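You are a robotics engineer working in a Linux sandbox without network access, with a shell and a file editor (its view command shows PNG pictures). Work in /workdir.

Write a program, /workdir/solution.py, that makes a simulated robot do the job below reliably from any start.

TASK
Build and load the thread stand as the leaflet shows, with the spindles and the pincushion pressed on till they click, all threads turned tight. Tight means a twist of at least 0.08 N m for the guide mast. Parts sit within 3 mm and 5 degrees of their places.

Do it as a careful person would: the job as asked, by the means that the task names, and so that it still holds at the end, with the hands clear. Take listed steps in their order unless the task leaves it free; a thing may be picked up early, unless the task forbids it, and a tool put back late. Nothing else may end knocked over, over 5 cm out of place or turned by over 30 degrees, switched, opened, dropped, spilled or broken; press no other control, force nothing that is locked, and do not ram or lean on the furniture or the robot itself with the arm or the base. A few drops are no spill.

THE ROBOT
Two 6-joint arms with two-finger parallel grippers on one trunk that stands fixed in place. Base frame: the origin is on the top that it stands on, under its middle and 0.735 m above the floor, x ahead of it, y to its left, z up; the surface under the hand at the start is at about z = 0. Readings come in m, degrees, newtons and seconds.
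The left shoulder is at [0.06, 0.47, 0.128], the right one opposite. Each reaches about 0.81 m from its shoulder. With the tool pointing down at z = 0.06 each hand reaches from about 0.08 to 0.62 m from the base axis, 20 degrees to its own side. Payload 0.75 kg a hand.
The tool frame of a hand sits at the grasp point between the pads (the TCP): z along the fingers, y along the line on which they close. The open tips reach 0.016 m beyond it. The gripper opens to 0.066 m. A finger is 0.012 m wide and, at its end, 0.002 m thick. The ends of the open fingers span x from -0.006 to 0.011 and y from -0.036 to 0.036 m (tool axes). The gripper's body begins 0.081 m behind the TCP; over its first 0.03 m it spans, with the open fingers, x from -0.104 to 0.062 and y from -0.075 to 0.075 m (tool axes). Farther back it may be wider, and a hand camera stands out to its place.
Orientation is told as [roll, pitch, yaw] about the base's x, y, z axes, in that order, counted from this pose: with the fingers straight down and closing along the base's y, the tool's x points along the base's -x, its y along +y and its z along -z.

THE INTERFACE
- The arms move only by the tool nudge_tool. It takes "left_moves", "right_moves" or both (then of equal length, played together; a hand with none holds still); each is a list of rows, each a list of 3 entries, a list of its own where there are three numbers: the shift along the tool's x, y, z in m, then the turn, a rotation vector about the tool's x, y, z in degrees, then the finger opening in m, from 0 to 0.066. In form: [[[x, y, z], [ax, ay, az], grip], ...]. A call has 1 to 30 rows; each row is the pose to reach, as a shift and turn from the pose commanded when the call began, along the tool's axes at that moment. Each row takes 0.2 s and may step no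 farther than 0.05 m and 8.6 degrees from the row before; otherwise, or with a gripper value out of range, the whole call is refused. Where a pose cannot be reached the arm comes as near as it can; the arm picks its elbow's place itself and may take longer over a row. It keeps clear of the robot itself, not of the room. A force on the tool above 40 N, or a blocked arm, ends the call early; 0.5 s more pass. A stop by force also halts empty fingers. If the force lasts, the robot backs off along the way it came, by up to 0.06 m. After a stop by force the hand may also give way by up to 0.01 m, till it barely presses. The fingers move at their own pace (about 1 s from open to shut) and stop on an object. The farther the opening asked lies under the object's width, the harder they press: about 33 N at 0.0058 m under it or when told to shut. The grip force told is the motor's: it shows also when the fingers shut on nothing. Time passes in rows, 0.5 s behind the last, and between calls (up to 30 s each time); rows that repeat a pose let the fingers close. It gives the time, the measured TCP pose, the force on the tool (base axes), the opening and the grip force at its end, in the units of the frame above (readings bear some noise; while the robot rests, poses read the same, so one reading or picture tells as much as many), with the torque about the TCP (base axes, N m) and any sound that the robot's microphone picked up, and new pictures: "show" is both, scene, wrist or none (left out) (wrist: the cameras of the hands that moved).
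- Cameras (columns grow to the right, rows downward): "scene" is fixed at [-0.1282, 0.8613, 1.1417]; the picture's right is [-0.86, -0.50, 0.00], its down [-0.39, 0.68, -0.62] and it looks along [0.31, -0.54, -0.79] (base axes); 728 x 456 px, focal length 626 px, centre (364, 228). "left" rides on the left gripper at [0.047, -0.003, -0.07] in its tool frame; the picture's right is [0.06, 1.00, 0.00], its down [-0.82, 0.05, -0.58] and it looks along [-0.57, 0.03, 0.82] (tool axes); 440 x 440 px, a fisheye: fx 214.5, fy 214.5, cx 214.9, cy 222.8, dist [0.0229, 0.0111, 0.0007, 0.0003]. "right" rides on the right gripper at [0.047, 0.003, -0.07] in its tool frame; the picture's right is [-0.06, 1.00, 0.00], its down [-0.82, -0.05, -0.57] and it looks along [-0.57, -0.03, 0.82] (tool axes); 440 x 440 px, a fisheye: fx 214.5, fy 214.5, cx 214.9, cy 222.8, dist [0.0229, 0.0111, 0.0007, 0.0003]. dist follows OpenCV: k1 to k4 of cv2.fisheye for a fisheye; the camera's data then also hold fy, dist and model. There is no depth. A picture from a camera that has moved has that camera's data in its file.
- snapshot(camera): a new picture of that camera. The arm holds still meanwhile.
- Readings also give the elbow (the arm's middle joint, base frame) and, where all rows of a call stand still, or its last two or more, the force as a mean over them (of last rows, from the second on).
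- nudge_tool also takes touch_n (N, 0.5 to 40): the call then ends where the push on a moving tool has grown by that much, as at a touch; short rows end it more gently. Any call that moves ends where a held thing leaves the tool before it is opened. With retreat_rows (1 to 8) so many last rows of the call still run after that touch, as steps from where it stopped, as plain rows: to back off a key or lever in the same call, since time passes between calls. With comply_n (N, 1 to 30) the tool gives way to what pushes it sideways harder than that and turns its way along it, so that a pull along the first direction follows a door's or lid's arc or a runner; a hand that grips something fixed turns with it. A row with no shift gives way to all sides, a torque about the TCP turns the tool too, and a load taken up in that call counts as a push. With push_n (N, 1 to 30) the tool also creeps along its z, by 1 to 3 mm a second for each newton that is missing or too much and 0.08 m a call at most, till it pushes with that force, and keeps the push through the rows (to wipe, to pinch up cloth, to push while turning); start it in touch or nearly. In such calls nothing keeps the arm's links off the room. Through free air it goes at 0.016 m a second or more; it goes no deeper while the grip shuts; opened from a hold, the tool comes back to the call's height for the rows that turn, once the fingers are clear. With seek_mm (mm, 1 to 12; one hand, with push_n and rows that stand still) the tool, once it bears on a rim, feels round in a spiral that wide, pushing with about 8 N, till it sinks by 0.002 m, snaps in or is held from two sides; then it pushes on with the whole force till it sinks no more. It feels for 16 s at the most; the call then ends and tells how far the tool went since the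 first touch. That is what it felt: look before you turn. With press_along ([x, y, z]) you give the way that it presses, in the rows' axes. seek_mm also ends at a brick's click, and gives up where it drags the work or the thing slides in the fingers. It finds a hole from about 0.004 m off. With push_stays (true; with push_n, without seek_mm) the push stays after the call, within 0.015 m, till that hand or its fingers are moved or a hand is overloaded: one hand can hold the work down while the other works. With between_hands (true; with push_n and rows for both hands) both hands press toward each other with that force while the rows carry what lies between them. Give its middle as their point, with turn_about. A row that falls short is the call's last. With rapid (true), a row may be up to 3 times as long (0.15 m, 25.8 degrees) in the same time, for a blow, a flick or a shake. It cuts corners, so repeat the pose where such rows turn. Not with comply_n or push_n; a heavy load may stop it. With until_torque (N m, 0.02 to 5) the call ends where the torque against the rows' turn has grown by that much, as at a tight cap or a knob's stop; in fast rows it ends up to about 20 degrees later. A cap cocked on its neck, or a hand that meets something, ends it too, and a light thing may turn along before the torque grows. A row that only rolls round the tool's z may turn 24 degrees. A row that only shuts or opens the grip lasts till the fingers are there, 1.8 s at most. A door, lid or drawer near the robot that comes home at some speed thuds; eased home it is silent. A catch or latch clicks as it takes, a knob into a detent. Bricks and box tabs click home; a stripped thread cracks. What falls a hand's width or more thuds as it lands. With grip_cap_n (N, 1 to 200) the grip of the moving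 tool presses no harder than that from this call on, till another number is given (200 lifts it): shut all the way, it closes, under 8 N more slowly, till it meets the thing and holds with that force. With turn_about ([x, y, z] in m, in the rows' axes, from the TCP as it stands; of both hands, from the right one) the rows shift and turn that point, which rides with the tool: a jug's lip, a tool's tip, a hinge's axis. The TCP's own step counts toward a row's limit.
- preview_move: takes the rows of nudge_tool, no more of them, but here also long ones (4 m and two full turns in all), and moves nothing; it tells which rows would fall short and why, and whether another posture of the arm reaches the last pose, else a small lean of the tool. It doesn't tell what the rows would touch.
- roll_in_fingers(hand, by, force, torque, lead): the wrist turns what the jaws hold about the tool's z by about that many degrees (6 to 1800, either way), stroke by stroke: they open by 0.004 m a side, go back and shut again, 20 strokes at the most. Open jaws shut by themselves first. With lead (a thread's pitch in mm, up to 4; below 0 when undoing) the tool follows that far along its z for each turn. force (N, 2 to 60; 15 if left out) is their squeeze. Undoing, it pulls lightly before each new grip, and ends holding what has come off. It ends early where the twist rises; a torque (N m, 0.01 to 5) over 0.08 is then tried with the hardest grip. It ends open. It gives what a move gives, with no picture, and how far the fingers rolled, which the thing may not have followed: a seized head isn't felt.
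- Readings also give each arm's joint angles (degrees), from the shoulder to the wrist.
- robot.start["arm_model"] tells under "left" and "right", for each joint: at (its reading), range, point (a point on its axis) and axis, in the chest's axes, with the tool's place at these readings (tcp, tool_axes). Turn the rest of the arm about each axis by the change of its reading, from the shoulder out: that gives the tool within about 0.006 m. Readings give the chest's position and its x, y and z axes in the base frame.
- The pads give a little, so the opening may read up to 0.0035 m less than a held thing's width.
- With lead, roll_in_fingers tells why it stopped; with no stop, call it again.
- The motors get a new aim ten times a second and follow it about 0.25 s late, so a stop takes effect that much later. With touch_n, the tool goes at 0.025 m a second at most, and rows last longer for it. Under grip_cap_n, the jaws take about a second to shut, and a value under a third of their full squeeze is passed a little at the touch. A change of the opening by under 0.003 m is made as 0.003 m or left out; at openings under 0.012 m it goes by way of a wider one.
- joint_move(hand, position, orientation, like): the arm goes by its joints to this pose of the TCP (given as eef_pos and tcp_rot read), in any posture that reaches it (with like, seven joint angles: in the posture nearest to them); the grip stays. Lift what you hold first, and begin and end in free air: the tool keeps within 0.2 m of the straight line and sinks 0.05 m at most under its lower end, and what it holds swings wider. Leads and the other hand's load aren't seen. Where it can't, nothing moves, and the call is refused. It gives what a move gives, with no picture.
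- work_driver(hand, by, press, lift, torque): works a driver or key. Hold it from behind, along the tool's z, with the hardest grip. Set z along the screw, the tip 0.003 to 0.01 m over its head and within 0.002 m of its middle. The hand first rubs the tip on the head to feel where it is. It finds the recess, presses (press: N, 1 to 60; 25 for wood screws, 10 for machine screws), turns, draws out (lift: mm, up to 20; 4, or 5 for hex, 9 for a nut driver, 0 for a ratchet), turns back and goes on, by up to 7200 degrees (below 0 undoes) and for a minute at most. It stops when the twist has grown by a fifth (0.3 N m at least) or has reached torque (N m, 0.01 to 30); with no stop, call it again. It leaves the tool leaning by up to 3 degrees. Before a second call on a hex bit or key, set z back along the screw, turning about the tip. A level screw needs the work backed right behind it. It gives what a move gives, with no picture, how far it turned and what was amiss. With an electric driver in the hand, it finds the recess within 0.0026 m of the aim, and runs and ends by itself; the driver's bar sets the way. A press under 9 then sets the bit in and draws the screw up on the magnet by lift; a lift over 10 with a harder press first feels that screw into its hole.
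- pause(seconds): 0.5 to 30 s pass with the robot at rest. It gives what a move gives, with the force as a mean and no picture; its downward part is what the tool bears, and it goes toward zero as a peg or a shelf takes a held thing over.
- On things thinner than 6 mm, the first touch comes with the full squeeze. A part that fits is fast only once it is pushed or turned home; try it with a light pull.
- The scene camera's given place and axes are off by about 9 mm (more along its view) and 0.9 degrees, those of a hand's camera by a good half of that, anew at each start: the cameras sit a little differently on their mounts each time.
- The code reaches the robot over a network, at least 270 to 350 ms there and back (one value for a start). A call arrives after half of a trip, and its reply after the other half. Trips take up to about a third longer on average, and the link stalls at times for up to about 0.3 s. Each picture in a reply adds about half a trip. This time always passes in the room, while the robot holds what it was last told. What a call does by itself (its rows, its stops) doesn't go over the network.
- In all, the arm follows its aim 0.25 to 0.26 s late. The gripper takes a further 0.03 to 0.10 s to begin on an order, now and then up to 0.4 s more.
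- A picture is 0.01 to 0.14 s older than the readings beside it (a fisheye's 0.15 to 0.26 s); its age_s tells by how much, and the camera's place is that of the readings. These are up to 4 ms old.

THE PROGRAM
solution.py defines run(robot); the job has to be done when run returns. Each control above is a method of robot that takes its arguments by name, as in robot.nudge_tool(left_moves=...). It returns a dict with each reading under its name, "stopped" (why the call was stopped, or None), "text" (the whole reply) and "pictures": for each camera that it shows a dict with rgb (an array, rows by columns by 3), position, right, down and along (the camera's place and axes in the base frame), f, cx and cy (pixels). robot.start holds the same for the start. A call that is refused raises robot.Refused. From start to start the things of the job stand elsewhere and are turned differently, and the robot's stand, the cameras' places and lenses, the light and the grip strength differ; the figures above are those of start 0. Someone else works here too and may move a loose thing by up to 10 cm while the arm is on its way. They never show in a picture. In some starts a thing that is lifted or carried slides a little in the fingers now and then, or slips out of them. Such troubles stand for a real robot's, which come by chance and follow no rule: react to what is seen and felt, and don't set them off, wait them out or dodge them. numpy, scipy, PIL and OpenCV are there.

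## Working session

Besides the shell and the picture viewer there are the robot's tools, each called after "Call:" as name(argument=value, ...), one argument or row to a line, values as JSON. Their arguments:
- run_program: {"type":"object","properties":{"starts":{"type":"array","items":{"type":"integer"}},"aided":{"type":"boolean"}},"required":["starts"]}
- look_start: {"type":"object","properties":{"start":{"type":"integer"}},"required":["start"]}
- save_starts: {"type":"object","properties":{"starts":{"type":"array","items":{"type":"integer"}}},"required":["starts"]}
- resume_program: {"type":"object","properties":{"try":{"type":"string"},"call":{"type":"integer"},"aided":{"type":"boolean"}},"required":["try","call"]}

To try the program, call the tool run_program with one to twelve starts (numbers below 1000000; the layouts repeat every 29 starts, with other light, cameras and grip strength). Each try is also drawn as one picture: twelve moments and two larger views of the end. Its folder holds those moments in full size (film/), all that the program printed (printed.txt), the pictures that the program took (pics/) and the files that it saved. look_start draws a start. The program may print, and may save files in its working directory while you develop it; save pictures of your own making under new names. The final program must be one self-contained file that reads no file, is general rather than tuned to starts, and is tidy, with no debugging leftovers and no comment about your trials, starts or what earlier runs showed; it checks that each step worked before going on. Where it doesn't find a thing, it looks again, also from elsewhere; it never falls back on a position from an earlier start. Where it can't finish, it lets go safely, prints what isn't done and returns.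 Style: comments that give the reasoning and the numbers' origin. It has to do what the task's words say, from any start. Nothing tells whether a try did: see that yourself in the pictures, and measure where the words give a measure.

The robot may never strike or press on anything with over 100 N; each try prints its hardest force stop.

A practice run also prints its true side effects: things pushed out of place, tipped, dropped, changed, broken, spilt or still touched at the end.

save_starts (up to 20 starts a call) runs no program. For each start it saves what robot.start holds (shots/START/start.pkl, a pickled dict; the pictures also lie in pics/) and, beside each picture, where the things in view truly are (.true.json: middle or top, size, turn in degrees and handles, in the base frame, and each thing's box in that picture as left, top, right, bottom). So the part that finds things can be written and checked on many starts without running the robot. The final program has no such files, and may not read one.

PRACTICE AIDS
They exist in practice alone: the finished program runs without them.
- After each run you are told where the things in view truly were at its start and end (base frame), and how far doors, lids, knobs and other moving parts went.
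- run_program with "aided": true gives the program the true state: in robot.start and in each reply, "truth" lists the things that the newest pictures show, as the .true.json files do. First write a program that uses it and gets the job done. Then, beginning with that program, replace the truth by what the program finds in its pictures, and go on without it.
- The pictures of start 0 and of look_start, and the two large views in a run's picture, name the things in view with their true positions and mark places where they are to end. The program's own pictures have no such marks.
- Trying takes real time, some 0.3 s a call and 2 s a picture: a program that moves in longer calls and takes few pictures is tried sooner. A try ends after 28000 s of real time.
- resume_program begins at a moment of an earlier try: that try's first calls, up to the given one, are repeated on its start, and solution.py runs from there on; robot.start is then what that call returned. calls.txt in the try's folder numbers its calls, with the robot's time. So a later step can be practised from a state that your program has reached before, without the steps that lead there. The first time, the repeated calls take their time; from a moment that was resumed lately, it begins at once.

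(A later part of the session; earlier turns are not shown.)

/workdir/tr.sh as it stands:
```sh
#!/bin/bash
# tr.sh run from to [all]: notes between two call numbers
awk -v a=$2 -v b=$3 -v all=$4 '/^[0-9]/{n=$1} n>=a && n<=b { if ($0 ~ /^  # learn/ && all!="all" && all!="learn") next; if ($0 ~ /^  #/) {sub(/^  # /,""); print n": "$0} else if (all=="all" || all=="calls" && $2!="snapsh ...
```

```bash
cd /workdir && cat src/p8_handling.py
```

```text
# ----------------------------------------------------------------------------
# Looking round, taking parts and putting them down.
# ----------------------------------------------------------------------------
# For the left hand, and mirrored for the right: x, y, z in m, yaw and lean in degrees. The
# first looks lie over all that can stand on the table; the resting hand is out of the other's way.
FIRST_LOOK = (0.27, 0.20, 0.22, 0, 25)
SURVEY = [(0.30, 0.10, 0.22, -40, 0), (0.22, 0.10, 0.21, -70, -10), (0.37, 0.12, 0.21, -15, 10),
          (0.38, 0.30, 0.22, 10, 5), (0.43, 0.43, 0.22, 20, 10), (0.28, 0.36, 0.23, -50, -15)]
REST = (0.34, 0.36, 0.26, 0, 0)
# Where to look, one after the other, for a part that the first looks don't show.
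SEARCH_POINTS = [np.array([x, y, 0.02]) for x in (0.2, 0.39, 0.58) for y in (-0.45, -0.25, -0.05, 0.15, 0.33, 0.5)]
# The coloured parts come first, as they can then be left out when the pale ones are sought.
PARTS = {RACK: 1, BAR: 1, CONES[0]: 1, CONES[2]: 1, CUSHION: 1, CONES[1]: 1, BOBBINS[0]: 1, BOBBINS[2]: 1,
         BOBBINS[1]: 1, HOLDER: 3, MAST: 2, SPINDLE: 3}


def posture(hand, x, y, z, yaw, lean):
    return pose((x, SIDE[hand] * y, z), tool_axes(SIDE[hand] * yaw * DEG, lean * DEG))


def play_in_hand(kind):
    """How far a part may sit otherwise in the hand than meant, as a twist about the pads. They fix
    where it is between them, but it can shift along them and swing about the line on which they close."""
    return np.r_[0.0012, 0.0003, 0.0015, 0.4 * DEG, 0.8 * DEG, (0.01 if kind.round else 0.4) * DEG]


def slid(in_hand, twist):
    return pose(PAD) @ from_twist(twist) @ pose(-PAD) @ in_hand


def track(load, view, camera, bumped):
    """Correct the pose of a part in the hand, and tell whether it is recognised. It is taken to have
    moved only if that explains clearly more of its edges. From one camera a slide and a swing can look
    alike; but its weight makes it slide down, and a bump makes it swing."""
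    outline, back = any_shade(load.kind.outline), inverse(camera)
    expected = len(edge_profiles(view, back @ load.in_hand, outline, 1)[0])

    def fit_near(start, doubt, handicap):
        factor = np.linalg.cholesky(doubt)
        fit = fit_outlines([(view, outline)], lambda z: [back @ slid(start, factor @ z)], 6)
        return (fit.found[0] / (max(fit.seen[0], 0.7 * expected) + 3) - handicap, slid(start, factor @ fit.z),
                factor @ np.linalg.inv(fit.weight) @ factor.T)

    play = np.diag(play_in_hand(load.kind)) ** 2
    options = [fit_near(load.in_hand, load.doubt + 0.1**2 * play + np.diag([0, 0, 0, 0, bumped * 0.3 * DEG, 0]) ** 2, 0)]
    if options[0][0] < 0.85:
        down, held_at = unit(-view.tool[2, :3] * [1, 0, 1]), apply(inverse(load.in_hand), PAD)[2]
        lowest_hold, highest_hold = min(held_at, load.kind.grip) - 0.008, 2 * load.kind.middle[2] + 0.005
        aside, sunk = MM * np.mgrid[-4:4.1, round((lowest_hold - held_at) / MM):(highest_hold - held_at) / MM].reshape(2, -1)
        shifts, leads = aside[:, None] * np.cross(EY, down) + sunk[:, None] * down, []
        for angle in DEG * np.r_[-40:-10:3, -10:10, 10:41:3]:
            swung = slid(load.in_hand, np.r_[0, 0, 0, angle * EY])
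            poses = np.tile(swung, (len(shifts), 1, 1))
            poses[:, :3, 3] += shifts
            oddness = (0.02 * np.log1p(abs(angle) / DEG) * (0.7 if bumped else 2) + 15 * abs(aside)
                       + 0.02 * np.log1p(abs(sunk) / MM) * np.where(bumped | (sunk < 0), 2.5, 0.7))
            merits = rough_merits(view, back @ poses, outline(apply(inverse(swung), camera[:3, 3]))) - 0.7 * oddness
            leads.append((merits.max(), poses[merits.argmax()], oddness[merits.argmax()]))
        options += [fit_near(start, load.doubt + 0.4**2 * play + np.diag([0, 0, 0, 0, DEG, 0]) ** 2, 0.04 + oddness)
                    for _, start, oddness in sorted(leads, key=lambda lead: -lead[0])[:3]]
    merit, where, doubt = max(options, key=lambda option: option[0])
    if DEBUG: DEBUG("note", "in hand", load.kind.name, (to_twist(pose(-PAD) @ where @ inverse(load.in_hand) @ pose(PAD)) * [1e3, 1e3, 1e3, 57, 57, 57]).round(1), "%.2f %.2f" % (options[0][0], merit))
    if merit > 0.42:
        load.in_hand, load.doubt = where, doubt
    return merit > 0.42


class Handler(Rig):
    def __init__(self, robot):
        super().__init__(robot)
        self.scene = Scene(self.calibration)
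        self.racked = list(RACK_SLOTS)
        self.lost_at = None  # where the part that went missing last was
        self.eyes = []  # from where the last searching looks were taken
        self.mounted = {}  # by the number of its step, each part that was let go in its place
        self.done = set()  # the steps whose result was heard, felt or seen

    # Moving.

    def other(self, arm):
        return self.arms["left" if arm.hand == "right" else "right"]

    def check(self, arm, stopped=None):
        """Raise if the last move was stopped, or if the load is no longer between the fingers."""
        if arm.load is not None and arm.width < 0.4 * arm.load.kind.width:
            name, arm.load, self.lost_at = arm.load.kind.name, None, arm.tool[:3, 3]
            raise Trouble(f"the {name} slipped out of the {arm.hand} hand")
        if stopped:
            raise Trouble(f"the {arm.hand} hand was stopped: {stopped}")

    def travel(self, arm, goal):
        things, arm.jitter = self.scene.things + [Thing(HAND, self.other(arm).tool)], np.eye(4)
        self.check(arm, arm.follow(route(self.scene, arm, goal, things) + [goal]))

    def move(self, arm, goal, step):
        self.check(arm, arm.line(goal, step))

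    def lift(self, arm, rise):
        self.move(arm, shifted(arm.tool, rise * UP), 0.008)

    def creep_down(self, arm, goal, point, depth, within=0.001, spin=False):
        """Creep till a point of the tool is right over where it is at the goal, and then down through
        there to this depth, or till it meets something. Gives the depth that it got to."""
        behind, forces, centred = 0.0, [arm.force[2]], False  # behind: by how much it has failed to sink as told
        for count in range(50):
            miss, turned = arm.miss(goal, point), spin * yaw_of(goal @ inverse(arm.tool))
            off = norm(miss[:2]) + 0.11 * abs(turned) + 1e-6  # only the bar can be turned amiss; its holes are 0.11 m out
            centred = centred or behind > 0.001 or miss[2] > -0.0022 and off < within * (1 + count / 20)
            # The vertical force reads steadily to about 1 N as long as the hand keeps sinking. Past
            # the goal, friction on a chamfer may have to be overcome.
            push = 5 if miss[2] > 0.0012 else 2.5
            meets = arm.force[2] > (np.median(forces) + push if behind > 0.001 else max(forces[0], 0) + 12)
            if centred and miss[2] > depth or behind > 0.0035 + 0.001 * push or meets:
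                break
            sink = 0.0008 if centred else np.clip(-miss[2] - 0.0016, -0.0008, 0.0013)
            # Farther down, a chamfer may be guiding it, so only a large offset is worked against.
            gain = 0.7 * (1 if not centred or miss[2] < -0.0008 else max(0, 1 - 0.0012 / off))
            forces.append(arm.force[2])
            self.check(arm, arm.creep(point, np.r_[gain * np.clip(miss[:2], -0.002, 0.002), -sink], gain * turned))
            behind = max(0.0, behind + sink - (arm.miss(goal, point)[2] - miss[2])) * (miss[2] > -0.004)
            if DEBUG: DEBUG("learn", "creep", arm.miss(goal, point) / MM, "behind %.1f" % (behind / MM), centred, arm.force)
        return arm.miss(goal, point)[2]

    def settle(self, arm, goal, point=PAD, depth=-0.0005, within=0.001):
        """Come down to a pose, the last 5 mm by creeping."""
        self.move(arm, arm.poised(goal, point, 0.005), 0.005)
        return self.creep_down(arm, goal, point, depth, within)

    def rest(self, arm):
        goal = posture(arm.hand, *REST)
        if norm(arm.miss(goal)) > 0.04:
            self.travel(arm, goal)

    def use(self, hand):
        self.rest(self.other(self.arms[hand]))
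        return self.arms[hand]

    # Looking.

    def loads(self):
        return [Thing(arm.load.kind, arm.tool @ arm.load.in_hand) for arm in self.arms.values() if arm.load]

    def learn(self, view, share=0.5):
        """Let a view improve the calibration by the mat and the plate, or else by one of them.
        Tells whether it shows the plate where that is taken to be."""
        self.calibration.locate(view)
        clear = masked(view, self.loads() + [thing for thing in self.scene.things if thing.kind not in (PLATE, POST, FOOT)])
        mat, plate = [Mark("mat", mat_outline, clear)], [Mark("plate", plate_outline, clear)]
        fast = [thing for number, thing in self.mounted.items() if number in self.done]
        plate += [Mark("plate", outline, masked(view, self.loads())) for outline in self.scene.landmarks(view.camera[:3, 3], fast)]
        shown = (self.calibration.learn(view, mat + plate, share) or self.calibration.learn(view, plate, 0.7)
                 or self.calibration.learn(view, mat, share))
        self.scene.update()
        eye = apply(inverse(self.scene.plate.pose), view.camera[:3, 3])
        view.faces_plate = sum(mark.view.shows(view.pixels(apply(self.scene.plate.pose, mark.outline(eye)[:, :3]))).sum()
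                               for mark in plate) > 30
        view.shows_plate = "plate" in shown
        return view.shows_plate

    def see(self, arm):
        view = self.look(arm.hand)
        self.learn(view)
        arm.jitter = view.jitter
        return view

    def see_point(self, point, earlier=()):
        """A new view of a point by the empty hand that is best placed for it, or None."""
        eyes = self.eyes[-4:] + [view.camera[:3, 3] for view in earlier]
        options = [(*viewpoint(self.scene, hand, point, eyes), hand) for hand, arm in self.arms.items() if not arm.load]
        cost, tool, hand = min(options, key=lambda option: option[0] + 2 * norm(self.arms[option[2]].tool[:3, 3] - point))
        if not np.isfinite(cost):
            return None
        arm = self.use(hand)
        arm.grip = OPEN
        self.eyes.append((tool @ self.calibration.camera_in_tool(hand))[:3, 3])
        self.travel(arm, tool)
        return self.see(arm)

    def survey(self):
        """Calibrate both arms, and find the mat, the base and the easel."""
        views = []
        self.move(self.arms["right"], posture("right", *REST), 0.04)
        for hand, arm in self.arms.items():
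            for yaw in (0, -25, 25):  # the fingers have to stand out against what lies behind them
                self.move(arm, posture(hand, *FIRST_LOOK) @ pose(rotation=about_z(yaw * DEG)), 0.04)
                fingers = []
                for opening in (0.025, 0.045, OPEN):
                    arm.set_grip(opening)
                    fingers.append(self.look(hand))
                if self.calibration.learn_mount(fingers):
                    break
            views.append(fingers[-1])
            for numbers in SURVEY:
                self.move(arm, posture(hand, *numbers), 0.04)
                views.append(self.look(hand))
            self.move(arm, posture(hand, *REST), 0.04)
        self.orient(views)
        return views

    def orient(self, views):
        """The mat alone gives a rough calibration, good enough to find the base. As one of its edges
        can be mistaken, the filter then starts again with both, till the views agree."""
        calibration, fresh = self.calibration, copy.deepcopy(self.calibration)
        guess = best_rectangle(from_above(views, MAT_TOP, darkness)[0], MAT_HALF, 0.05, DEG * np.arange(-99, -80, 3))
        calibration.doubt("mat", 0.02, 0.03, guess)
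        for view in views:
            calibration.learn(view, [Mark("mat", mat_outline, view)], 0.7)
        # The mat is grey, so it tells each camera's colour cast.
        grid = apply(self.scene.mat, np.mgrid[-1:1:20j, -1:1:20j, 0:1].reshape(3, -1).T * np.r_[MAT_HALF, 0])
        for view in views:
            calibration.locate(view)
        for hand, white in self.white.items():
            greys = np.vstack([view.colours(view.pixels(grid))[view.shows(view.pixels(grid))] for view in views if view.hand == hand])
            white[:] = np.median(greys / (greys.mean(1, keepdims=True) + 1e-3), 0)
        guesses = calibration.state[calibration.FLAT["mat"]], plate_place(views)
        self.scene.things.append(self.scene.plate)
        for attempt in range(4):
            calibration.state, calibration.covariance = fresh.state.copy(), fresh.covariance.copy()
            for name, guess in zip(("mat", "plate"), guesses):
                calibration.doubt(name, 0.012, 0.04, guess)
            for view in views:
                view.jitter = np.eye(4)
            shown = [view.hand for view in views[attempt:] + views[:attempt] if self.learn(view, 0.7)]
            self.note("orient", attempt, shown.count("left"), shown.count("right"))
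            if min(shown.count(hand) for hand in SIDE) >= 3:
                break
        else:
            raise Trouble("the views don't agree on where the mat and the base are")
        for view in views:
            calibration.locate(view)
        self.scene.things.append(Thing(EASEL, easel_pose(views, self.scene.mat)))

    def missing(self, kind):
        return PARTS[kind] - len(self.scene.all(kind)) - sum(bool(arm.load and arm.load.kind is kind) for arm in self.arms.values())

    def take_stock(self, views):
        """Enter the missing parts that the views show; gives places where others may be."""
        hints = []
        for kind in PARTS:
            for merit, where in self.scene.find(kind, views, self.missing(kind)) if self.missing(kind) > 0 else ():
                thing = Thing(kind, where)
                self.note("found", kind.name, thing.middle / MM, "tilt %.0f merit %.2f" % (thing.tilt / DEG, merit))
                if merit < SURE:
                    hints += [thing.middle] * bool(merit > 0.6 * SURE)
                    continue
                self.scene.things.append(thing)
                for post_kind, x in self.racked if kind is RACK else ():
                    self.scene.things.append(Thing(post_kind, None))
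                    self.scene.things[-1].carrier, self.scene.things[-1].seat = thing, pose((x, 0, RACK_FLOOR))
                self.scene.update()
        return hints

    def search(self, views=(), near=None):
        """Look round till all parts are known: first near where one was lost, then at what
        might be one, then all over the table, where the least has been seen first."""
        views, points, tried = list(views), list(SEARCH_POINTS), []
        hints = self.take_stock(views) if views else [] if near is None else [np.r_[near[:2], 0.02]]
        while any(self.missing(kind) > 0 for kind in PARTS) and points:
            hints = [hint for hint in hints if sum(norm(hint - other) < 0.03 for other in tried) < 1]
            if near is None:
                points.sort(key=lambda point: -min([norm((view.camera[:3, 3] - point)[:2]) for view in views], default=0) - point[0] - self.search_bias(point))
            else:
                points.sort(key=lambda point: norm(point - near))
            tried.append(hints[0] if hints and len(tried) < 2 * (len(SEARCH_POINTS) - len(points)) + 3 else points.pop(0))
            view = self.see_point(tried[-1], views)
            if view is not None:
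                views.append(view)
                hints = self.take_stock(views)

    def search_bias(self, point):
        """The parts of a kind lie together: the pale ones to the left, the coloured to the right."""
        return 0.5 * any(self.missing(kind) > 0 and (point[1] > 0.1) == (kind in (HOLDER, BAR, RACK)) for kind in PARTS)

    def lose(self, thing, reason):
        """Strike a part from the scene, so that it is looked for again; gives the trouble to raise."""
        self.scene.forget(thing)
        self.lost_at = thing.middle
        return Trouble(reason)

    def sight(self, arm, thing):
        """Look at a loose part from where the hand is and correct its pose; raise if it is gone."""
        view, anchor = self.see(arm), thing.carrier or thing
        clear = masked(view, self.loads() + [post for post in self.scene.things if post.carrier is anchor])
        views = [clear] if anchor.kind is RACK else views_of(thing.middle, [clear], self.scene.without(thing))
        merit, where = self.scene.identify(anchor.kind, views, anchor.middle[:2], 0.004, yaw_of(anchor.pose), anchor.pose)
        self.note("sight", anchor.kind.name, (apply(where, anchor.kind.middle) - anchor.middle) / MM, "tilt %.0f merit %.2f" % (angle_between(where[:3, 2], UP) / DEG, merit))
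        if DEBUG and views: DEBUG("picture", views[0], where, anchor.kind)
        # To be believed at the very place where it is expected, it needn't show so clearly.
        if merit < SURE - 0.1 * (norm(apply(where, anchor.kind.middle) - anchor.middle) < 0.003):
            raise self.lose(anchor, f"the {anchor.kind.name} is no longer where it was")
        anchor.pose = where
        self.scene.update()
        return view

    def sight_load(self, arm, view, bumped=False):
        """Correct the pose of the part in a hand; tells whether the view shows it."""
        load, view = arm.load, masked(view, [])
        near = apply(load.in_hand, load.kind.points)
        view.cover(apply(view.tool, near[near[:, 2] < PAD[2]]), free=1)  # the fingers lie behind that end
        shown = track(load, view, self.calibration.camera_in_tool(arm.hand), bumped)
        if DEBUG: DEBUG("picture", view, view.tool @ load.in_hand, load.kind)
        return shown

    def inspect(self, arm):
        """Measure how a rod sits in the hand. It is a mirror, so its foot shows only against the white table."""
        self.use(arm.hand)
        for tool in itertools.islice(backdrops(self.scene, arm), 3):
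            self.travel(arm, tool)
            if self.sight_load(arm, self.see(arm), bumped=True):
                return
        raise Trouble(f"the {arm.load.kind.name} can't be made out in the {arm.hand} hand")

    def shifted_in_hand(self, arm, view):
        """Whether the top of a rod, which is near the camera and always shows well, has moved in the
        picture. If so, it gives a first idea of how the rod sits now."""
        load, trial, view = arm.load, copy.copy(arm.load), masked(view, [])
        points = apply(trial.in_hand, trial.kind.points)
        view.cover(apply(view.tool, points[points[:, 2] > 0]))
        view.cover(apply(view.tool, points[points[:, 2] < -0.003]), free=1)
        if not track(trial, view, self.calibration.camera_in_tool(arm.hand), True):
            return True
        tops = [view.pixels(apply(view.tool @ rod.in_hand, 2 * rod.kind.middle)) for rod in (trial, load)]
        self.note("top moved %.1f px" % norm(tops[0] - tops[1]))
        if norm(tops[0] - tops[1]) > 8:
            load.in_hand, load.doubt = trial.in_hand, load.doubt + np.diag(play_in_hand(load.kind)) ** 2
        return norm(tops[0] - tops[1]) > 1.5

    # Taking and putting down.

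    def pick(self, move):
        arm, thing, kind = self.use(move.hand), move.thing, move.thing.kind
        tool = pick_station(self.scene, arm.hand, thing, move.hold)[1]
        arm.grip, rise, planned = pick_opening(thing), pick_rise(thing), tool
        self.travel(arm, shifted(tool, rise * UP))
        for last in (False, True):
            self.sight(arm, thing)
            tool = turned_like(kind, thing.pose, move.hold, tool)
            if norm(tool[:3, 3] - planned[:3, 3]) > 0.012 or norm(to_twist(inverse(tool) @ planned)[3:]) > 12 * DEG:
                self.move(arm, shifted(planned, rise * UP), 0.012)
                raise Trouble(f"the {kind.name} lies otherwise than it seemed")
            self.settle(arm, tool) if last else self.move(arm, shifted(tool, 0.02 * UP), 0.009)
        self.note("pick", kind.name, arm.hand, arm.miss(tool, PAD) / MM, "lean %.0f" % (angle_between(tool[:3, 2], -UP) / DEG))
        if norm(arm.miss(tool, PAD)) < 0.005:
            arm.set_grip(0)
        if not -0.0035 < arm.width - kind.width < 0.004:
            width = arm.width
            self.let_go(arm, pick_opening(thing), rise)
            raise Trouble(f"the fingers met {width / MM:.0f} mm instead of the {kind.name}")
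        # The pads have drawn the part to their middle and its axis into their plane.
        in_hand = inverse(arm.tool) @ thing.pose
        grip = apply(in_hand, apply(move.hold, PAD) * UP)
        rotation = turn_onto(in_hand[:3, 2], in_hand[:3, 2] * [1, 0, 1]) @ in_hand[:3, :3]
        if not kind.round:
            rotation = turn_onto(rotation[:, 1], np.sign(rotation[1, 1]) * EY) @ rotation
        thing.in_hand = pose(grip * [1, 0, 1], rotation) @ pose(-apply(move.hold, PAD) * UP)
        thing.doubt = np.diag(play_in_hand(kind)) ** 2
        if thing.carrier is not None and thing.carrier.kind is RACK:
            self.racked.remove((kind, thing.seat[0, 3]))
        thing.carrier, arm.load = None, thing
        self.scene.forget(thing)
        self.lift(arm, rise)
        foot = thing.in_hand[2, 3]
        (self.shifted_in_hand if kind in RODS else self.sight_load)(arm, self.see(arm))
        if thing.in_hand[2, 3] > foot + 0.008:  # it has slid down in the fingers
            self.lift(arm, thing.in_hand[2, 3] - foot)
        return arm

    def let_go(self, arm, opening, rise):
        """Open the fingers where they are and draw the hand up."""
        arm.bear(0)
        arm.set_grip(opening)
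        thing, arm.load = arm.load, None
        if thing is not None:
            thing.pose = arm.tool @ thing.in_hand
            self.scene.things.append(thing)
        self.lift(arm, rise)

    def station(self, arm, goal):
        """The cost and the tool's pose for setting the load down at a goal."""
        raised = goal._replace(where=shifted(goal.where, 0.002 * UP))  # a slide in the fingers may have used up the tips' room
        return place_station(self.scene, arm.hand, arm.load, inverse(arm.load.in_hand), raised)

    def carry(self, arm, goal):
        """Bring the load over its goal; gives the tool's pose at the goal."""
        cost, tool = self.station(arm, goal)
        if not np.isfinite(cost):
            raise Trouble(f"the {arm.load.kind.name} is held so that it can't be put in its place")
        self.travel(self.use(arm.hand), shifted(tool, goal.rise * UP))
        return tool

    def put_down(self, arm, goal):
        thing = arm.load
        tool = self.carry(arm, goal)
        for last in (False, True):
            self.sight_load(arm, self.see(arm))
            where = self.scene.rested(thing.kind, apply(goal.where, thing.kind.middle)[:2], goal.where[:3, :3])
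            tool = turned_like(thing.kind, where, inverse(thing.in_hand), tool)
            self.settle(arm, tool, PAD, 0.006, 0.003) if last else self.move(arm, shifted(tool, 0.02 * UP), 0.009)
        self.note("put down", thing.kind.name, arm.miss(tool) / MM)
        self.let_go(arm, pick_opening(thing), goal.rise)
        thing.pose = self.scene.rested(thing.kind, thing.middle[:2], goal.where[:3, :3])
        self.sight(arm, thing)

    def stow(self, arm):
        """Put down what a hand holds, in the steadiest way that its hold allows."""
        thing = arm.load
        thing.pose = arm.tool @ thing.in_hand
        for tilt in sorted([0.0, *thing.kind.rests], reverse=thing.kind in RODS):
            goals, costs = free_spots(self.scene, thing, tilt, {arm.hand}, ())
            costs = [cost + self.station(arm, goal)[0] for cost, goal in zip(costs, goals)]
            if np.isfinite(costs).any():
                return self.put_down(arm, goals[np.argmin(costs)])
        raise Trouble(f"the {arm.hand} hand finds no place to put down the {thing.kind.name}")

    def set_aside(self, thing, hand, keep_out=()):
        """Put a part upright, or nearer to that, where this hand can take it well."""
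        # One that is upside down is first let go a little short of lying on its side.
        move = NO_MOVE
        for tilt in [0.0] * (thing.tilt < 135 * DEG) + [rest + 17 * DEG for rest in thing.kind.rests[:1] if thing.tilt > 50 * DEG]:
            for hands in ({hand}, set(SIDE)) if move is NO_MOVE else ():
                if move.cost > 5:
                    spots = free_spots(self.scene, thing, tilt, hands, keep_out)
                    move = min(move, best_move(self.scene, thing, *spots), key=lambda move: move.cost)
        if move is NO_MOVE:
            raise self.lose(thing.carrier or thing, f"no hand can move the {thing.kind.name} as it seems to lie")
        self.note("aside", thing.kind.name, move.hand, thing.middle / MM, move.goal.where[:3, 3] / MM, "%.1f" % move.cost)
        self.put_down(self.pick(move), move.goal)

    def note(self, *words):
        self.robot.note(*words)
```

```bash
cd /workdir && cat src/p5_parts.py; ls runs/032_start20 | head -50; W=170 ./tr.sh 032_start20 255 300 all
```

```text
# ----------------------------------------------------------------------------
# The parts: their looks, their bulk and where to grip them. Sizes are in mm,
# measured in rectified pictures; a part's origin is the middle of its foot.
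# ----------------------------------------------------------------------------
class Solid:
    """An upright cylinder (one half-width) or a box (two) between two heights, in mm."""

    def __init__(self, half, bottom, top, x=0, y=0):
        self.centre = MM * np.array([x, y, (bottom + top) / 2])
        self.half = MM * np.r_[half, (top - bottom) / 2]

    def distance(self, points):
        local = points - self.centre
        if len(self.half) == 2:
            local = np.stack([np.hypot(local[..., 0], local[..., 1]), local[..., 2]], -1)
        beyond = abs(local) - self.half
        return np.sqrt((np.maximum(beyond, 0) ** 2).sum(-1)) + np.minimum(beyond.max(-1), 0)

    def points(self, spacing):
        """Points on the surface, at most this far apart."""
        ticks = [np.linspace(-h, h, int(np.ceil(2 * h / spacing)) + 1) for h in self.half]
        if len(self.half) == 2:
            count = max(8, int(2 * np.pi * self.half[0] / spacing))
            return np.vstack([ring_edge(self.centre + z * UP, self.half[0], DARKER, count)[:, :3]
                              for z in ticks[1]])
        grid = np.array(list(itertools.product(*ticks)))
        return self.centre + grid[(abs(grid) > self.half - 1e-9).any(1)]


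# tone: (red - green) + i (blue - yellow) over the brightness, and how far its hue varies.
# look: the weights of red, green and blue whose sum rises from this colour to grey.
Colour = namedtuple("Colour", "tone spread look")
BLUE = Colour(-0.12 + 0.88j, 16 * DEG, (0.7, 0.35, -0.85, 0))
BEIGE = Colour(0.07 - 0.22j, 25 * DEG, (-0.9, 0, 0.9, 0))
PINK = Colour(0.9 - 0.03j, 14 * DEG, (-0.45, 0.8, -0.2, 0))
RED = Colour(1.12 - 0.5j, 11 * DEG, (-0.8, 0.2, 0.6, 0))
WOOD = Colour(0.22 - 0.40j, 25 * DEG, (-0.8, 0, 0.8, 0))
THREADS = {"blue": BLUE, "beige": BEIGE, "pink": PINK}  # the leaflet's order, toward the peg


class Kind:
    """grip: the height at which the pads hold it; width: what the opening then reads;
    rests: the tilts in degrees, other than upright, at which it can lie; round: whether
    it is the same from all sides."""

    def __init__(self, name, outline, solids, colours=(), grip=0, width=0, rests=()):
        self.name, self.outline, self.solids, self.colours = name, outline, solids, colours
        self.grip, self.width, self.rests = MM * grip, MM * width, DEG * np.array(rests)
        self.points = np.vstack([solid.points(0.008) for solid in solids])
        self.middle = self.points[:, 2].max() / 2 * UP
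        self.radius = np.hypot(*self.points[:, :2].T).max()
        self.round = all(len(solid.half) == 2 for solid in solids)
        # For colours to be looked up, a round part needs points on its end faces too.
        inner = [self.points * [part, part, 1] for part in ((1, 0.65) if self.round else (1,))]
        self.skin = np.vstack([points[abs(self.distance(points)) < MM] for points in inner])

    def distance(self, points):
        return np.min([solid.distance(points) for solid in self.solids], 0)


def block(half, height, holes=()):
    """The outline of a wooden block with holes (x, radius) along its middle."""
    rings = [ring_edge(MM * np.array([x, 0, height]), MM * radius, DARKER, int(3 * radius)) for x, radius in holes]
    return lambda eye: np.vstack([slab_edges(eye, MM * np.array(half), 0, MM * height,
                                             WOOD.look, WOOD.look, 0.005), *rings])


def cone(colour):
    """The outline of a cone of thread on its white flange, and of the white tube that stands out of it."""
    thread = Round([(22, 5), (17.9, 61), (9.8, 64.5)], colour.look, [(25, 0.5, BRIGHTER)])
    tube = Round([(9.8, 64.5), (9.8, 69.7)], -np.array(colour.look), [(7.35, 69.7, DARKER)], spacing=2)
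    return lambda eye: np.vstack([thread.outline(eye), tube.outline(eye)])


MAST = Kind("mast",
            Round([(6.9, 0), (6.9, 134.6), (5.5, 136), (3.9, 136), (3.9, 147.8), (2.4, 149.3)], ANY_SHADE,
                  [(5.5, 136, ANY_SHADE), (2.4, 149.3, ANY_SHADE)], spacing=1.3).outline,
            [Solid(7, 0, 136), Solid(3.9, 136, 149)], (), 82, 12.5, [90])
SPINDLE = Kind("spindle",
               Round([(3.8, 0), (3.8, 89), (2.8, 90)], ANY_SHADE, [(2.8, 90, ANY_SHADE)], spacing=0.8).outline,
               [Solid(3.8, 0, 90)], (), 38, 6.6, [90])
RODS = (MAST, SPINDLE)
HOLDER = Kind("cone holder",
              Round([(18, 0), (18, 3.5), (11.8, 3.5), (8.3, 29.8)], BRIGHTER,
                    [(4.4, 29.8, DARKER), (8.3, 29.8, ANY_SHADE)], spacing=2).outline,
              [Solid(18, 0, 4), Solid(11.5, 4, 16), Solid(10, 16, 30)], (), 18, 19.5, [107, 180])
CUSHION = Kind("pincushion",
               Round([(15.1, 0), (15.1, 10), (14, 10)]
                     + [(16.5 * np.cos(angle), 16.5 + 12 * np.sin(angle)) for angle in np.linspace(-0.3, 1.4, 7)],
                     RED.look, [(4, 0, DARKER), (15.1, 0, WOOD.look)]).outline,
               [Solid(15.1, 0, 11), Solid(16.5, 11, 23), Solid(11, 23, 28)], (WOOD, RED), 17, 32, [83, 180])
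CONES = [Kind(name + " cone", cone(colour),
              [Solid(25, 0, 5), Solid(22, 5, 35), Solid(20, 35, 63), Solid(10, 63, 70)],
              (colour,), 45, 36, [97]) for name, colour in THREADS.items()]
BOBBINS = [Kind(name + " bobbin", Round([(12.6, 0), (12.6, 11)], colour.look, [(2.9, 11, DARKER)]).outline,
                [Solid(12.6, 0, 11)], (colour,), 8, 24.1, [90]) for name, colour in THREADS.items()]
BAR = Kind("guide bar", block((122, 10), 9, [(-110, 4.6), (-68, 2.3), (0, 2.3), (68, 2.3), (110, 4.6)]), [Solid((122, 10), 0, 9)], (WOOD,), 6.5, 19)
RACK = Kind("rack", block((114, 30), 24), [Solid((114, 30), 0, 24)], (WOOD,))
RACK_SLOTS = [(MAST, -0.09), (SPINDLE, -0.045), (SPINDLE, 0.0), (SPINDLE, 0.045), (MAST, 0.09)]
RACK_FLOOR = 0.004  # the height at which the masts and spindles stand in the rack
PLATE = Kind("base", plate_outline,
             [Solid(PLATE_HALF / MM, 0, 14), Solid(4, 14, 23, *PEG[:2] / MM),
              *[Solid(3, 14, 23, *stud[:2] / MM) for stud in STUDS],
              *[Solid(2.5, 14, 30, *pin[:2] / MM) for pin in PINS]])
# The leaflet's easel, from the middle of its foot up its slope, and the robot's own post and feet.
EASEL = Kind("easel", None, [Solid((215, 15), -10, 305, 0, 15)])
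POST = Kind("post", None, [Solid(65, 0, 600)])
FOOT = Kind("arm's foot", None, [Solid(112, 0, 50)])
# The hand in the tool's frame, from the task's figures and pictures of one hand by the other:
# the fingers' rail, the motor, the fisheye, the second camera, the wrist and, roughly, the fingers.
HAND = Kind("hand", None, [Solid((22, 76), -108, -72), Solid((32, 30), -200, -108, -3), Solid((20, 11), -93, -70, 42),
                           Solid((35, 23), -135, -82, -70), Solid((45, 45), -230, -135), Solid((25, 45), -72, 16)])


class Thing:
    def __init__(self, kind, where):
        self.kind, self.pose = kind, where
        self.carrier = self.seat = None  # the plate or the rack, and its pose on that
        self.in_hand = self.doubt = None  # while it is held: its pose in the tool's frame, and the covariance

    @property
    def middle(self):
        return apply(self.pose, self.kind.middle)

    @property
    def points(self):
        return apply(self.pose, self.kind.points)

    @property
    def tilt(self):
        return angle_between(self.pose[:3, 2], UP)

    def distance(self, points):
        return self.kind.distance(apply(inverse(self.pose), points))
calls.txt
cp_found_41.pkl
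cp_step0_192.pkl
cp_step1_268.pkl
cp_trouble2_273.pkl
cp_trouble2_333.pkl
cp_trouble2_395.pkl
cp_trouble2_457.pkl
cp_trouble2_519.pkl
cp_trouble2_581.pkl
cp_trouble2_640.pkl
cp_trouble2_702.pkl
cp_trouble2_762.pkl
cp_trouble2_824.pkl
cp_trouble2_886.pkl
cp_trouble2_948.pkl
film
film.png
log.pkl
ov_0043_guide_bar.jpg
ov_0045_guide_bar.jpg
ov_0054_guide_bar.jpg
ov_0056_guide_bar.jpg
ov_0058_guide_bar.jpg
ov_0071_guide_bar.jpg
ov_0110_rack.jpg
ov_0112_rack.jpg
ov_0124_mast.jpg
ov_0130_mast.jpg
ov_0136_mast.jpg
ov_0194_rack.jpg
ov_0196_rack.jpg
ov_0206_mast.jpg
ov_0212_mast.jpg
ov_0271_pincushion.jpg
ov_0273_pincushion.jpg
pics
printed.txt
solution.py
trace.txt
255 {'left: 1} t504.0 [359.9 71.7 106.8] [-2.1, 2.6, 155.4] F[2.9, -4.2, 0.5] T[0.13, 0.01, 0.0] w21.5 f0 
256 {'left: 14} t507.6 [359.7 72.3 107. ] [-3.3, -0.7, 94.7] F[-0.6, 0.1, -0.6] T[-0.06, -0.02, 0.04] w21.5 f0 
257 {'left: 1} t508.9 [360. 72.4 106.9] [-3.2, -0.7, 94.8] F[-1.7, 1.8, 0.6] T[-0.05, -0.12, 0.01] w12.5 f26 
258 {'left: 14, 'until_torque': 0.1} t511.1 [359.6 71.7 106.8] [1.4, -3.1, -11.0] F[-0.4, -0.6, 0.6] T[-0.1, 0.01, -0.08] w12.5 f26 STOP:stopped in row 7 (left hand): the
258: stroke 1460 True 0.0125
259 {'left: 1} t512.4 [359.8 71.4 106.8] [1.3, -3.1, -10.2] F[0.6, -1.7, 0.8] T[0.18, 0.07, -0.02] w21.5 f0 
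260 {'left: 5} t514.4 [359.7 71.7 106.8] [-3.4, -0.6, 95.1] F[0.9, -0.9, -0.2] T[0.06, 0.01, -0.06] w21.5 f0 
261 {'left: 1} t515.6 [359.6 71.2 106.8] [-3.4, -0.4, 95.3] F[3.1, -4.7, 3.2] T[0.22, 0.08, 0.0] w12.7 f26 
262 {'left: 4} t517.3 [359.3 70.9 106.9] [-3.0, -1.8, 71.0] F[0.7, -2.6, 0.5] T[0.07, -0.07, 0.08] w12.5 f26 
263 {'left: 4} t519.0 [358.8 70.8 106.9] [-1.9, -2.8, 46.4] F[-2.9, 2.5, 0.0] T[-0.07, -0.14, 0.13] w12.7 f25 
264 {'left: 4} t520.6 [357.8 70.6 106.6] [-0.4, -3.2, 21.2] F[-2.6, 2.2, 1.3] T[-0.14, -0.17, 0.18] w12.5 f26 
265 {'left: 4} t522.3 [355.6 71. 106.5] [1.3, -2.7, -4.3] F[-3.3, 3.8, 2.1] T[-0.15, -0.03, 0.13] w11.8 f26 
265: twists [0.08, 0.13, 0.18, 0.13]
266 {'left: 1} t523.6 [358.5 70.6 106.6] [1.1, -3.3, -4.9] F[-0.1, -1.8, 1.2] T[0.11, 0.1, 0.01] w21.7 f0 
267 {'left: 11} t526.7 [359.9 71.4 178.1] [0.8, -3.6, -4.2] F[-2.4, 4.3, -4.3] T[-0.12, -0.13, -0.02] w21.7 f0 
268 snapshot {'camera': 'left'} 
268: learn [13. 146. 0. 34.] [17 191 0 47] 0.7
268: checkpoint step1_268 268
268: fetch pincushion right 0.6/0.0
269 {'left: 16} t533.0 [348.7 357.6 263.4] [2.3, -3.4, -0.7] F[6.8, -2.8, 3.9] T[0.06, 0.2, 0.0] w21.7 f0 
270 {'right: 17} t537.4 [72.3 -145.4 103.1] [-1.4, -21.0, 28.9] F[-0.3, 1.8, 3.5] T[-0.2, 0.01, -0.13] w46.7 f0 
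271 snapshot {'camera': 'right'} 
271: learn [22. 98. 0. 9.] [22 103 0 11] 2.5
271: sight pincushion [1.71 0.7 0. ] tilt 0 merit 0.69
272 {'right: 8} t541.1 [73.2 -142.6 52.3] [-1.5, -21.3, 29.4] F[-1.4, 1.1, 3.5] T[-0.2, -0.03, -0.14] w46.7 f0 
273 snapshot {'camera': 'right'} 
273: learn [15. 82. 0. 13.] [15 86 0 14] 1.4
273: sight pincushion [0. 0. 0.] tilt 0 merit 0.00
273: TROUBLE the pincushion is no longer where it was
273: checkpoint trouble2_273 273
274 {'left: 1} t543.6 [348.1 358.3 262.8] [2.3, -3.4, -0.7] F[2.6, -0.6, 1.5] T[-0.07, -0.01, -0.02] w36.7 f0 
275 {'right: 1} t544.9 [73.6 -142.7 51. ] [-1.5, -21.3, 29.5] F[-0.9, 1.9, 2.9] T[-0.24, -0.02, -0.15] w61.7 f0 
276 {'right: 16} t549.2 [119.4 -134.4 150.3] [-3.1, 18.5, 17.5] F[-1.7, -8.1, -2.0] T[0.22, -0.17, -0.04] w65.8 f0 
277 snapshot {'camera': 'right'} 
277: learn [23. 85. 0. 0.] [23 89 0 0] 0.7
277: found pincushion [267.9 72.58 37. ] tilt 0 merit 0.10
278 {'right: 10} t556.0 [250.6 -71.8 148.8] [-3.5, 18.1, -22.2] F[-5.1, -7.7, -2.1] T[-0.08, -0.05, 0.04] w65.8 f0 
279 snapshot {'camera': 'right'} 
279: learn [41. 141. 0. 0.] [42 166 0 0] 1.8
279: found pincushion [215.06 -337.27 25.64] tilt 63 merit 0.13
280 {'right: 18} t564.5 [229.4 -211. 154.9] [-2.9, 20.8, 56.7] F[4.4, 6.9, -0.1] T[0.25, -0.08, 0.03] w65.8 f0 
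281 snapshot {'camera': 'right'} 
281: learn [58. 195. 0. 0.] [58 202 0 0] 0.9
281: found pincushion [298.96 612.16 26.03] tilt 90 merit 0.41
282 {'right: 15} t572.3 [337.8 -368.7 263.5] [-3.1, 0.7, -2.1] F[1.3, 0.8, -3.7] T[0.06, 0.04, 0.02] w65.8 f0 
283 {'left: 13} t575.9 [344.2 648. 149.6] [4.1, 18.2, 39.2] F[-6.2, -3.7, -1.6] T[0.08, -0.02, 0.01] w65.8 f0 
284 snapshot {'camera': 'left'} 
284: learn [16. 0. 0. 0.] [17 0 0 0] 0.8
284: found pincushion [260.97 67.12 37. ] tilt 0 merit 0.07
285 {'left: 30} t588.0 [255.3 126.3 184.4] [4.6, 19.2, -86.1] F[-3.4, 8.1, -4.0] T[-0.16, 0.0, -0.02] w65.8 f0 
286 {'left: 8} t590.5 [196.2 88.9 153.5] [4.2, 19.6, -100.9] F[1.1, -1.9, 3.7] T[0.18, -0.02, -0.02] w65.8 f0 
287 snapshot {'camera': 'left'} 
287: learn [54. 130. 0. 0.] [55 158 0 0] 2.9
287: found pincushion [260.97 67.12 37. ] tilt 0 merit 0.07
288 {'left: 23} t601.8 [348.1 359.2 260.4] [2.5, -3.5, -1.4] F[5.9, -2.8, 3.8] T[0.16, 0.14, 0.03] w65.8 f0 
289 {'right: 10} t604.7 [236.5 -454.5 171.8] [-5.7, 41.7, -4.9] F[1.4, -0.5, 1.6] T[-0.07, -0.23, -0.01] w65.8 f0 
290 snapshot {'camera': 'right'} 
290: learn [27. 0. 0. 0.] [28 0 0 0] 1.9
290: found pincushion [260.97 67.12 37. ] tilt 0 merit 0.07
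291 {'right: 21} t616.2 [399.1 -105. 146. ] [-1.7, 17.1, -81.8] F[-6.9, -6.3, -1.7] T[-0.21, 0.07, 0.12] w65.8 f0 
292 snapshot {'camera': 'right'} 
292: learn [38. 54. 0. 0.] [38 83 0 0] 1.4
292: found pincushion [269.16 74.47 37. ] tilt 0 merit 0.05
293 {'right: 30} t628.5 [386.2 -180.1 145.8] [-8.1, 9.3, 52.7] F[5.3, 5.3, -0.8] T[0.19, -0.13, 0.04] w65.8 f0 
294 {'right: 11} t631.6 [386.3 -208.9 154.6] [-1.3, 22.9, 97.3] F[5.6, 5.4, 0.2] T[0.21, -0.07, 0.03] w65.8 f0 
295 snapshot {'camera': 'right'} 
295: learn [77. 185. 0. 0.] [80 199 0 0] 1.5
295: found pincushion [269.16 74.47 37. ] tilt 0 merit 0.05
296 {'right: 23} t642.1 [341.8 -367. 264.4] [-2.8, 0.0, -2.2] F[6.7, 2.8, 2.2] T[0.0, -0.26, 0.02] w65.8 f0 
297 {'left: 16} t646.3 [419.7 185.6 141.4] [-0.6, 16.2, 58.7] F[-7.4, 4.8, -1.5] T[0.13, 0.09, -0.08] w65.8 f0 
298 snapshot {'camera': 'left'} 
298: learn [30. 167. 0. 0.] [37 204 0 0] 2.3
298: found pincushion [581.72 644.67 20.1 ] tilt 105 merit 0.18
299 {'left: 16} t655.4 [350.4 356.8 260.8] [1.3, -3.7, -0.4] F[7.4, -3.8, 3.9] T[-0.12, -0.15, -0.07] w65.8 f0 
300 {'right: 8} t657.9 [434.2 -456.9 150.5] [-3.6, 22.0, -3.3] F[-7.7, -0.5, -0.6] T[-0.06, -0.16, -0.05] w65.8 f0 
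```

```bash
cd /workdir && cat t75.py; python3 t75.py 1 3 032_start20:271,273,277,279,281,287:0,0,440,440; cat runs/032_start20/printed.txt | tail -5
```

```text
"""raw crops: t75.py scale cols run:call:x,y,w,h ..."""
import cv2,sys,pickle,numpy as np
k=float(sys.argv[1]); c=int(sys.argv[2]); ims=[]; cache={}
def pics(run):
    if run not in cache:
        f=open(f'runs/{run}/log.pkl','rb'); cache[run]={}
        while True:
            try: n,name,kk,r=pickle.load(f)
            except EOFError: break
            if name=='snapshot': cache[run][n]=r['pictures'][kk['camera']]['rgb']
    return cache[run]
for a in sys.argv[3:]:
    run,ns,box=a.split(':'); x,y,w,h=map(int,box.split(','))
    for n in ns.split(','):
        im=cv2.resize(cv2.imdecode(pics(run)[int(n)],1)[y:y+h,x:x+w,::-1],None,fx=k,fy=k,interpolation=cv2.INTER_CUBIC); im=np.uint8(255*(im/255)**.7); cv2.putText(im,n,(5,20),0,.6,(0,255,255),2); ims.append(im)
while len(ims)%c: ims.append(ims[0]*0)
cv2.imwrite('v/m.png',np.vstack([np.hstack(ims[i:i+c]) for i in range(0,len(ims),c)]))
pincushion: no pincushion is found
pincushion: no pincushion is found
pincushion: no pincushion is found
GAVE UP no pincushion is found
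calls 952 cpu 910 t 3475.6
```

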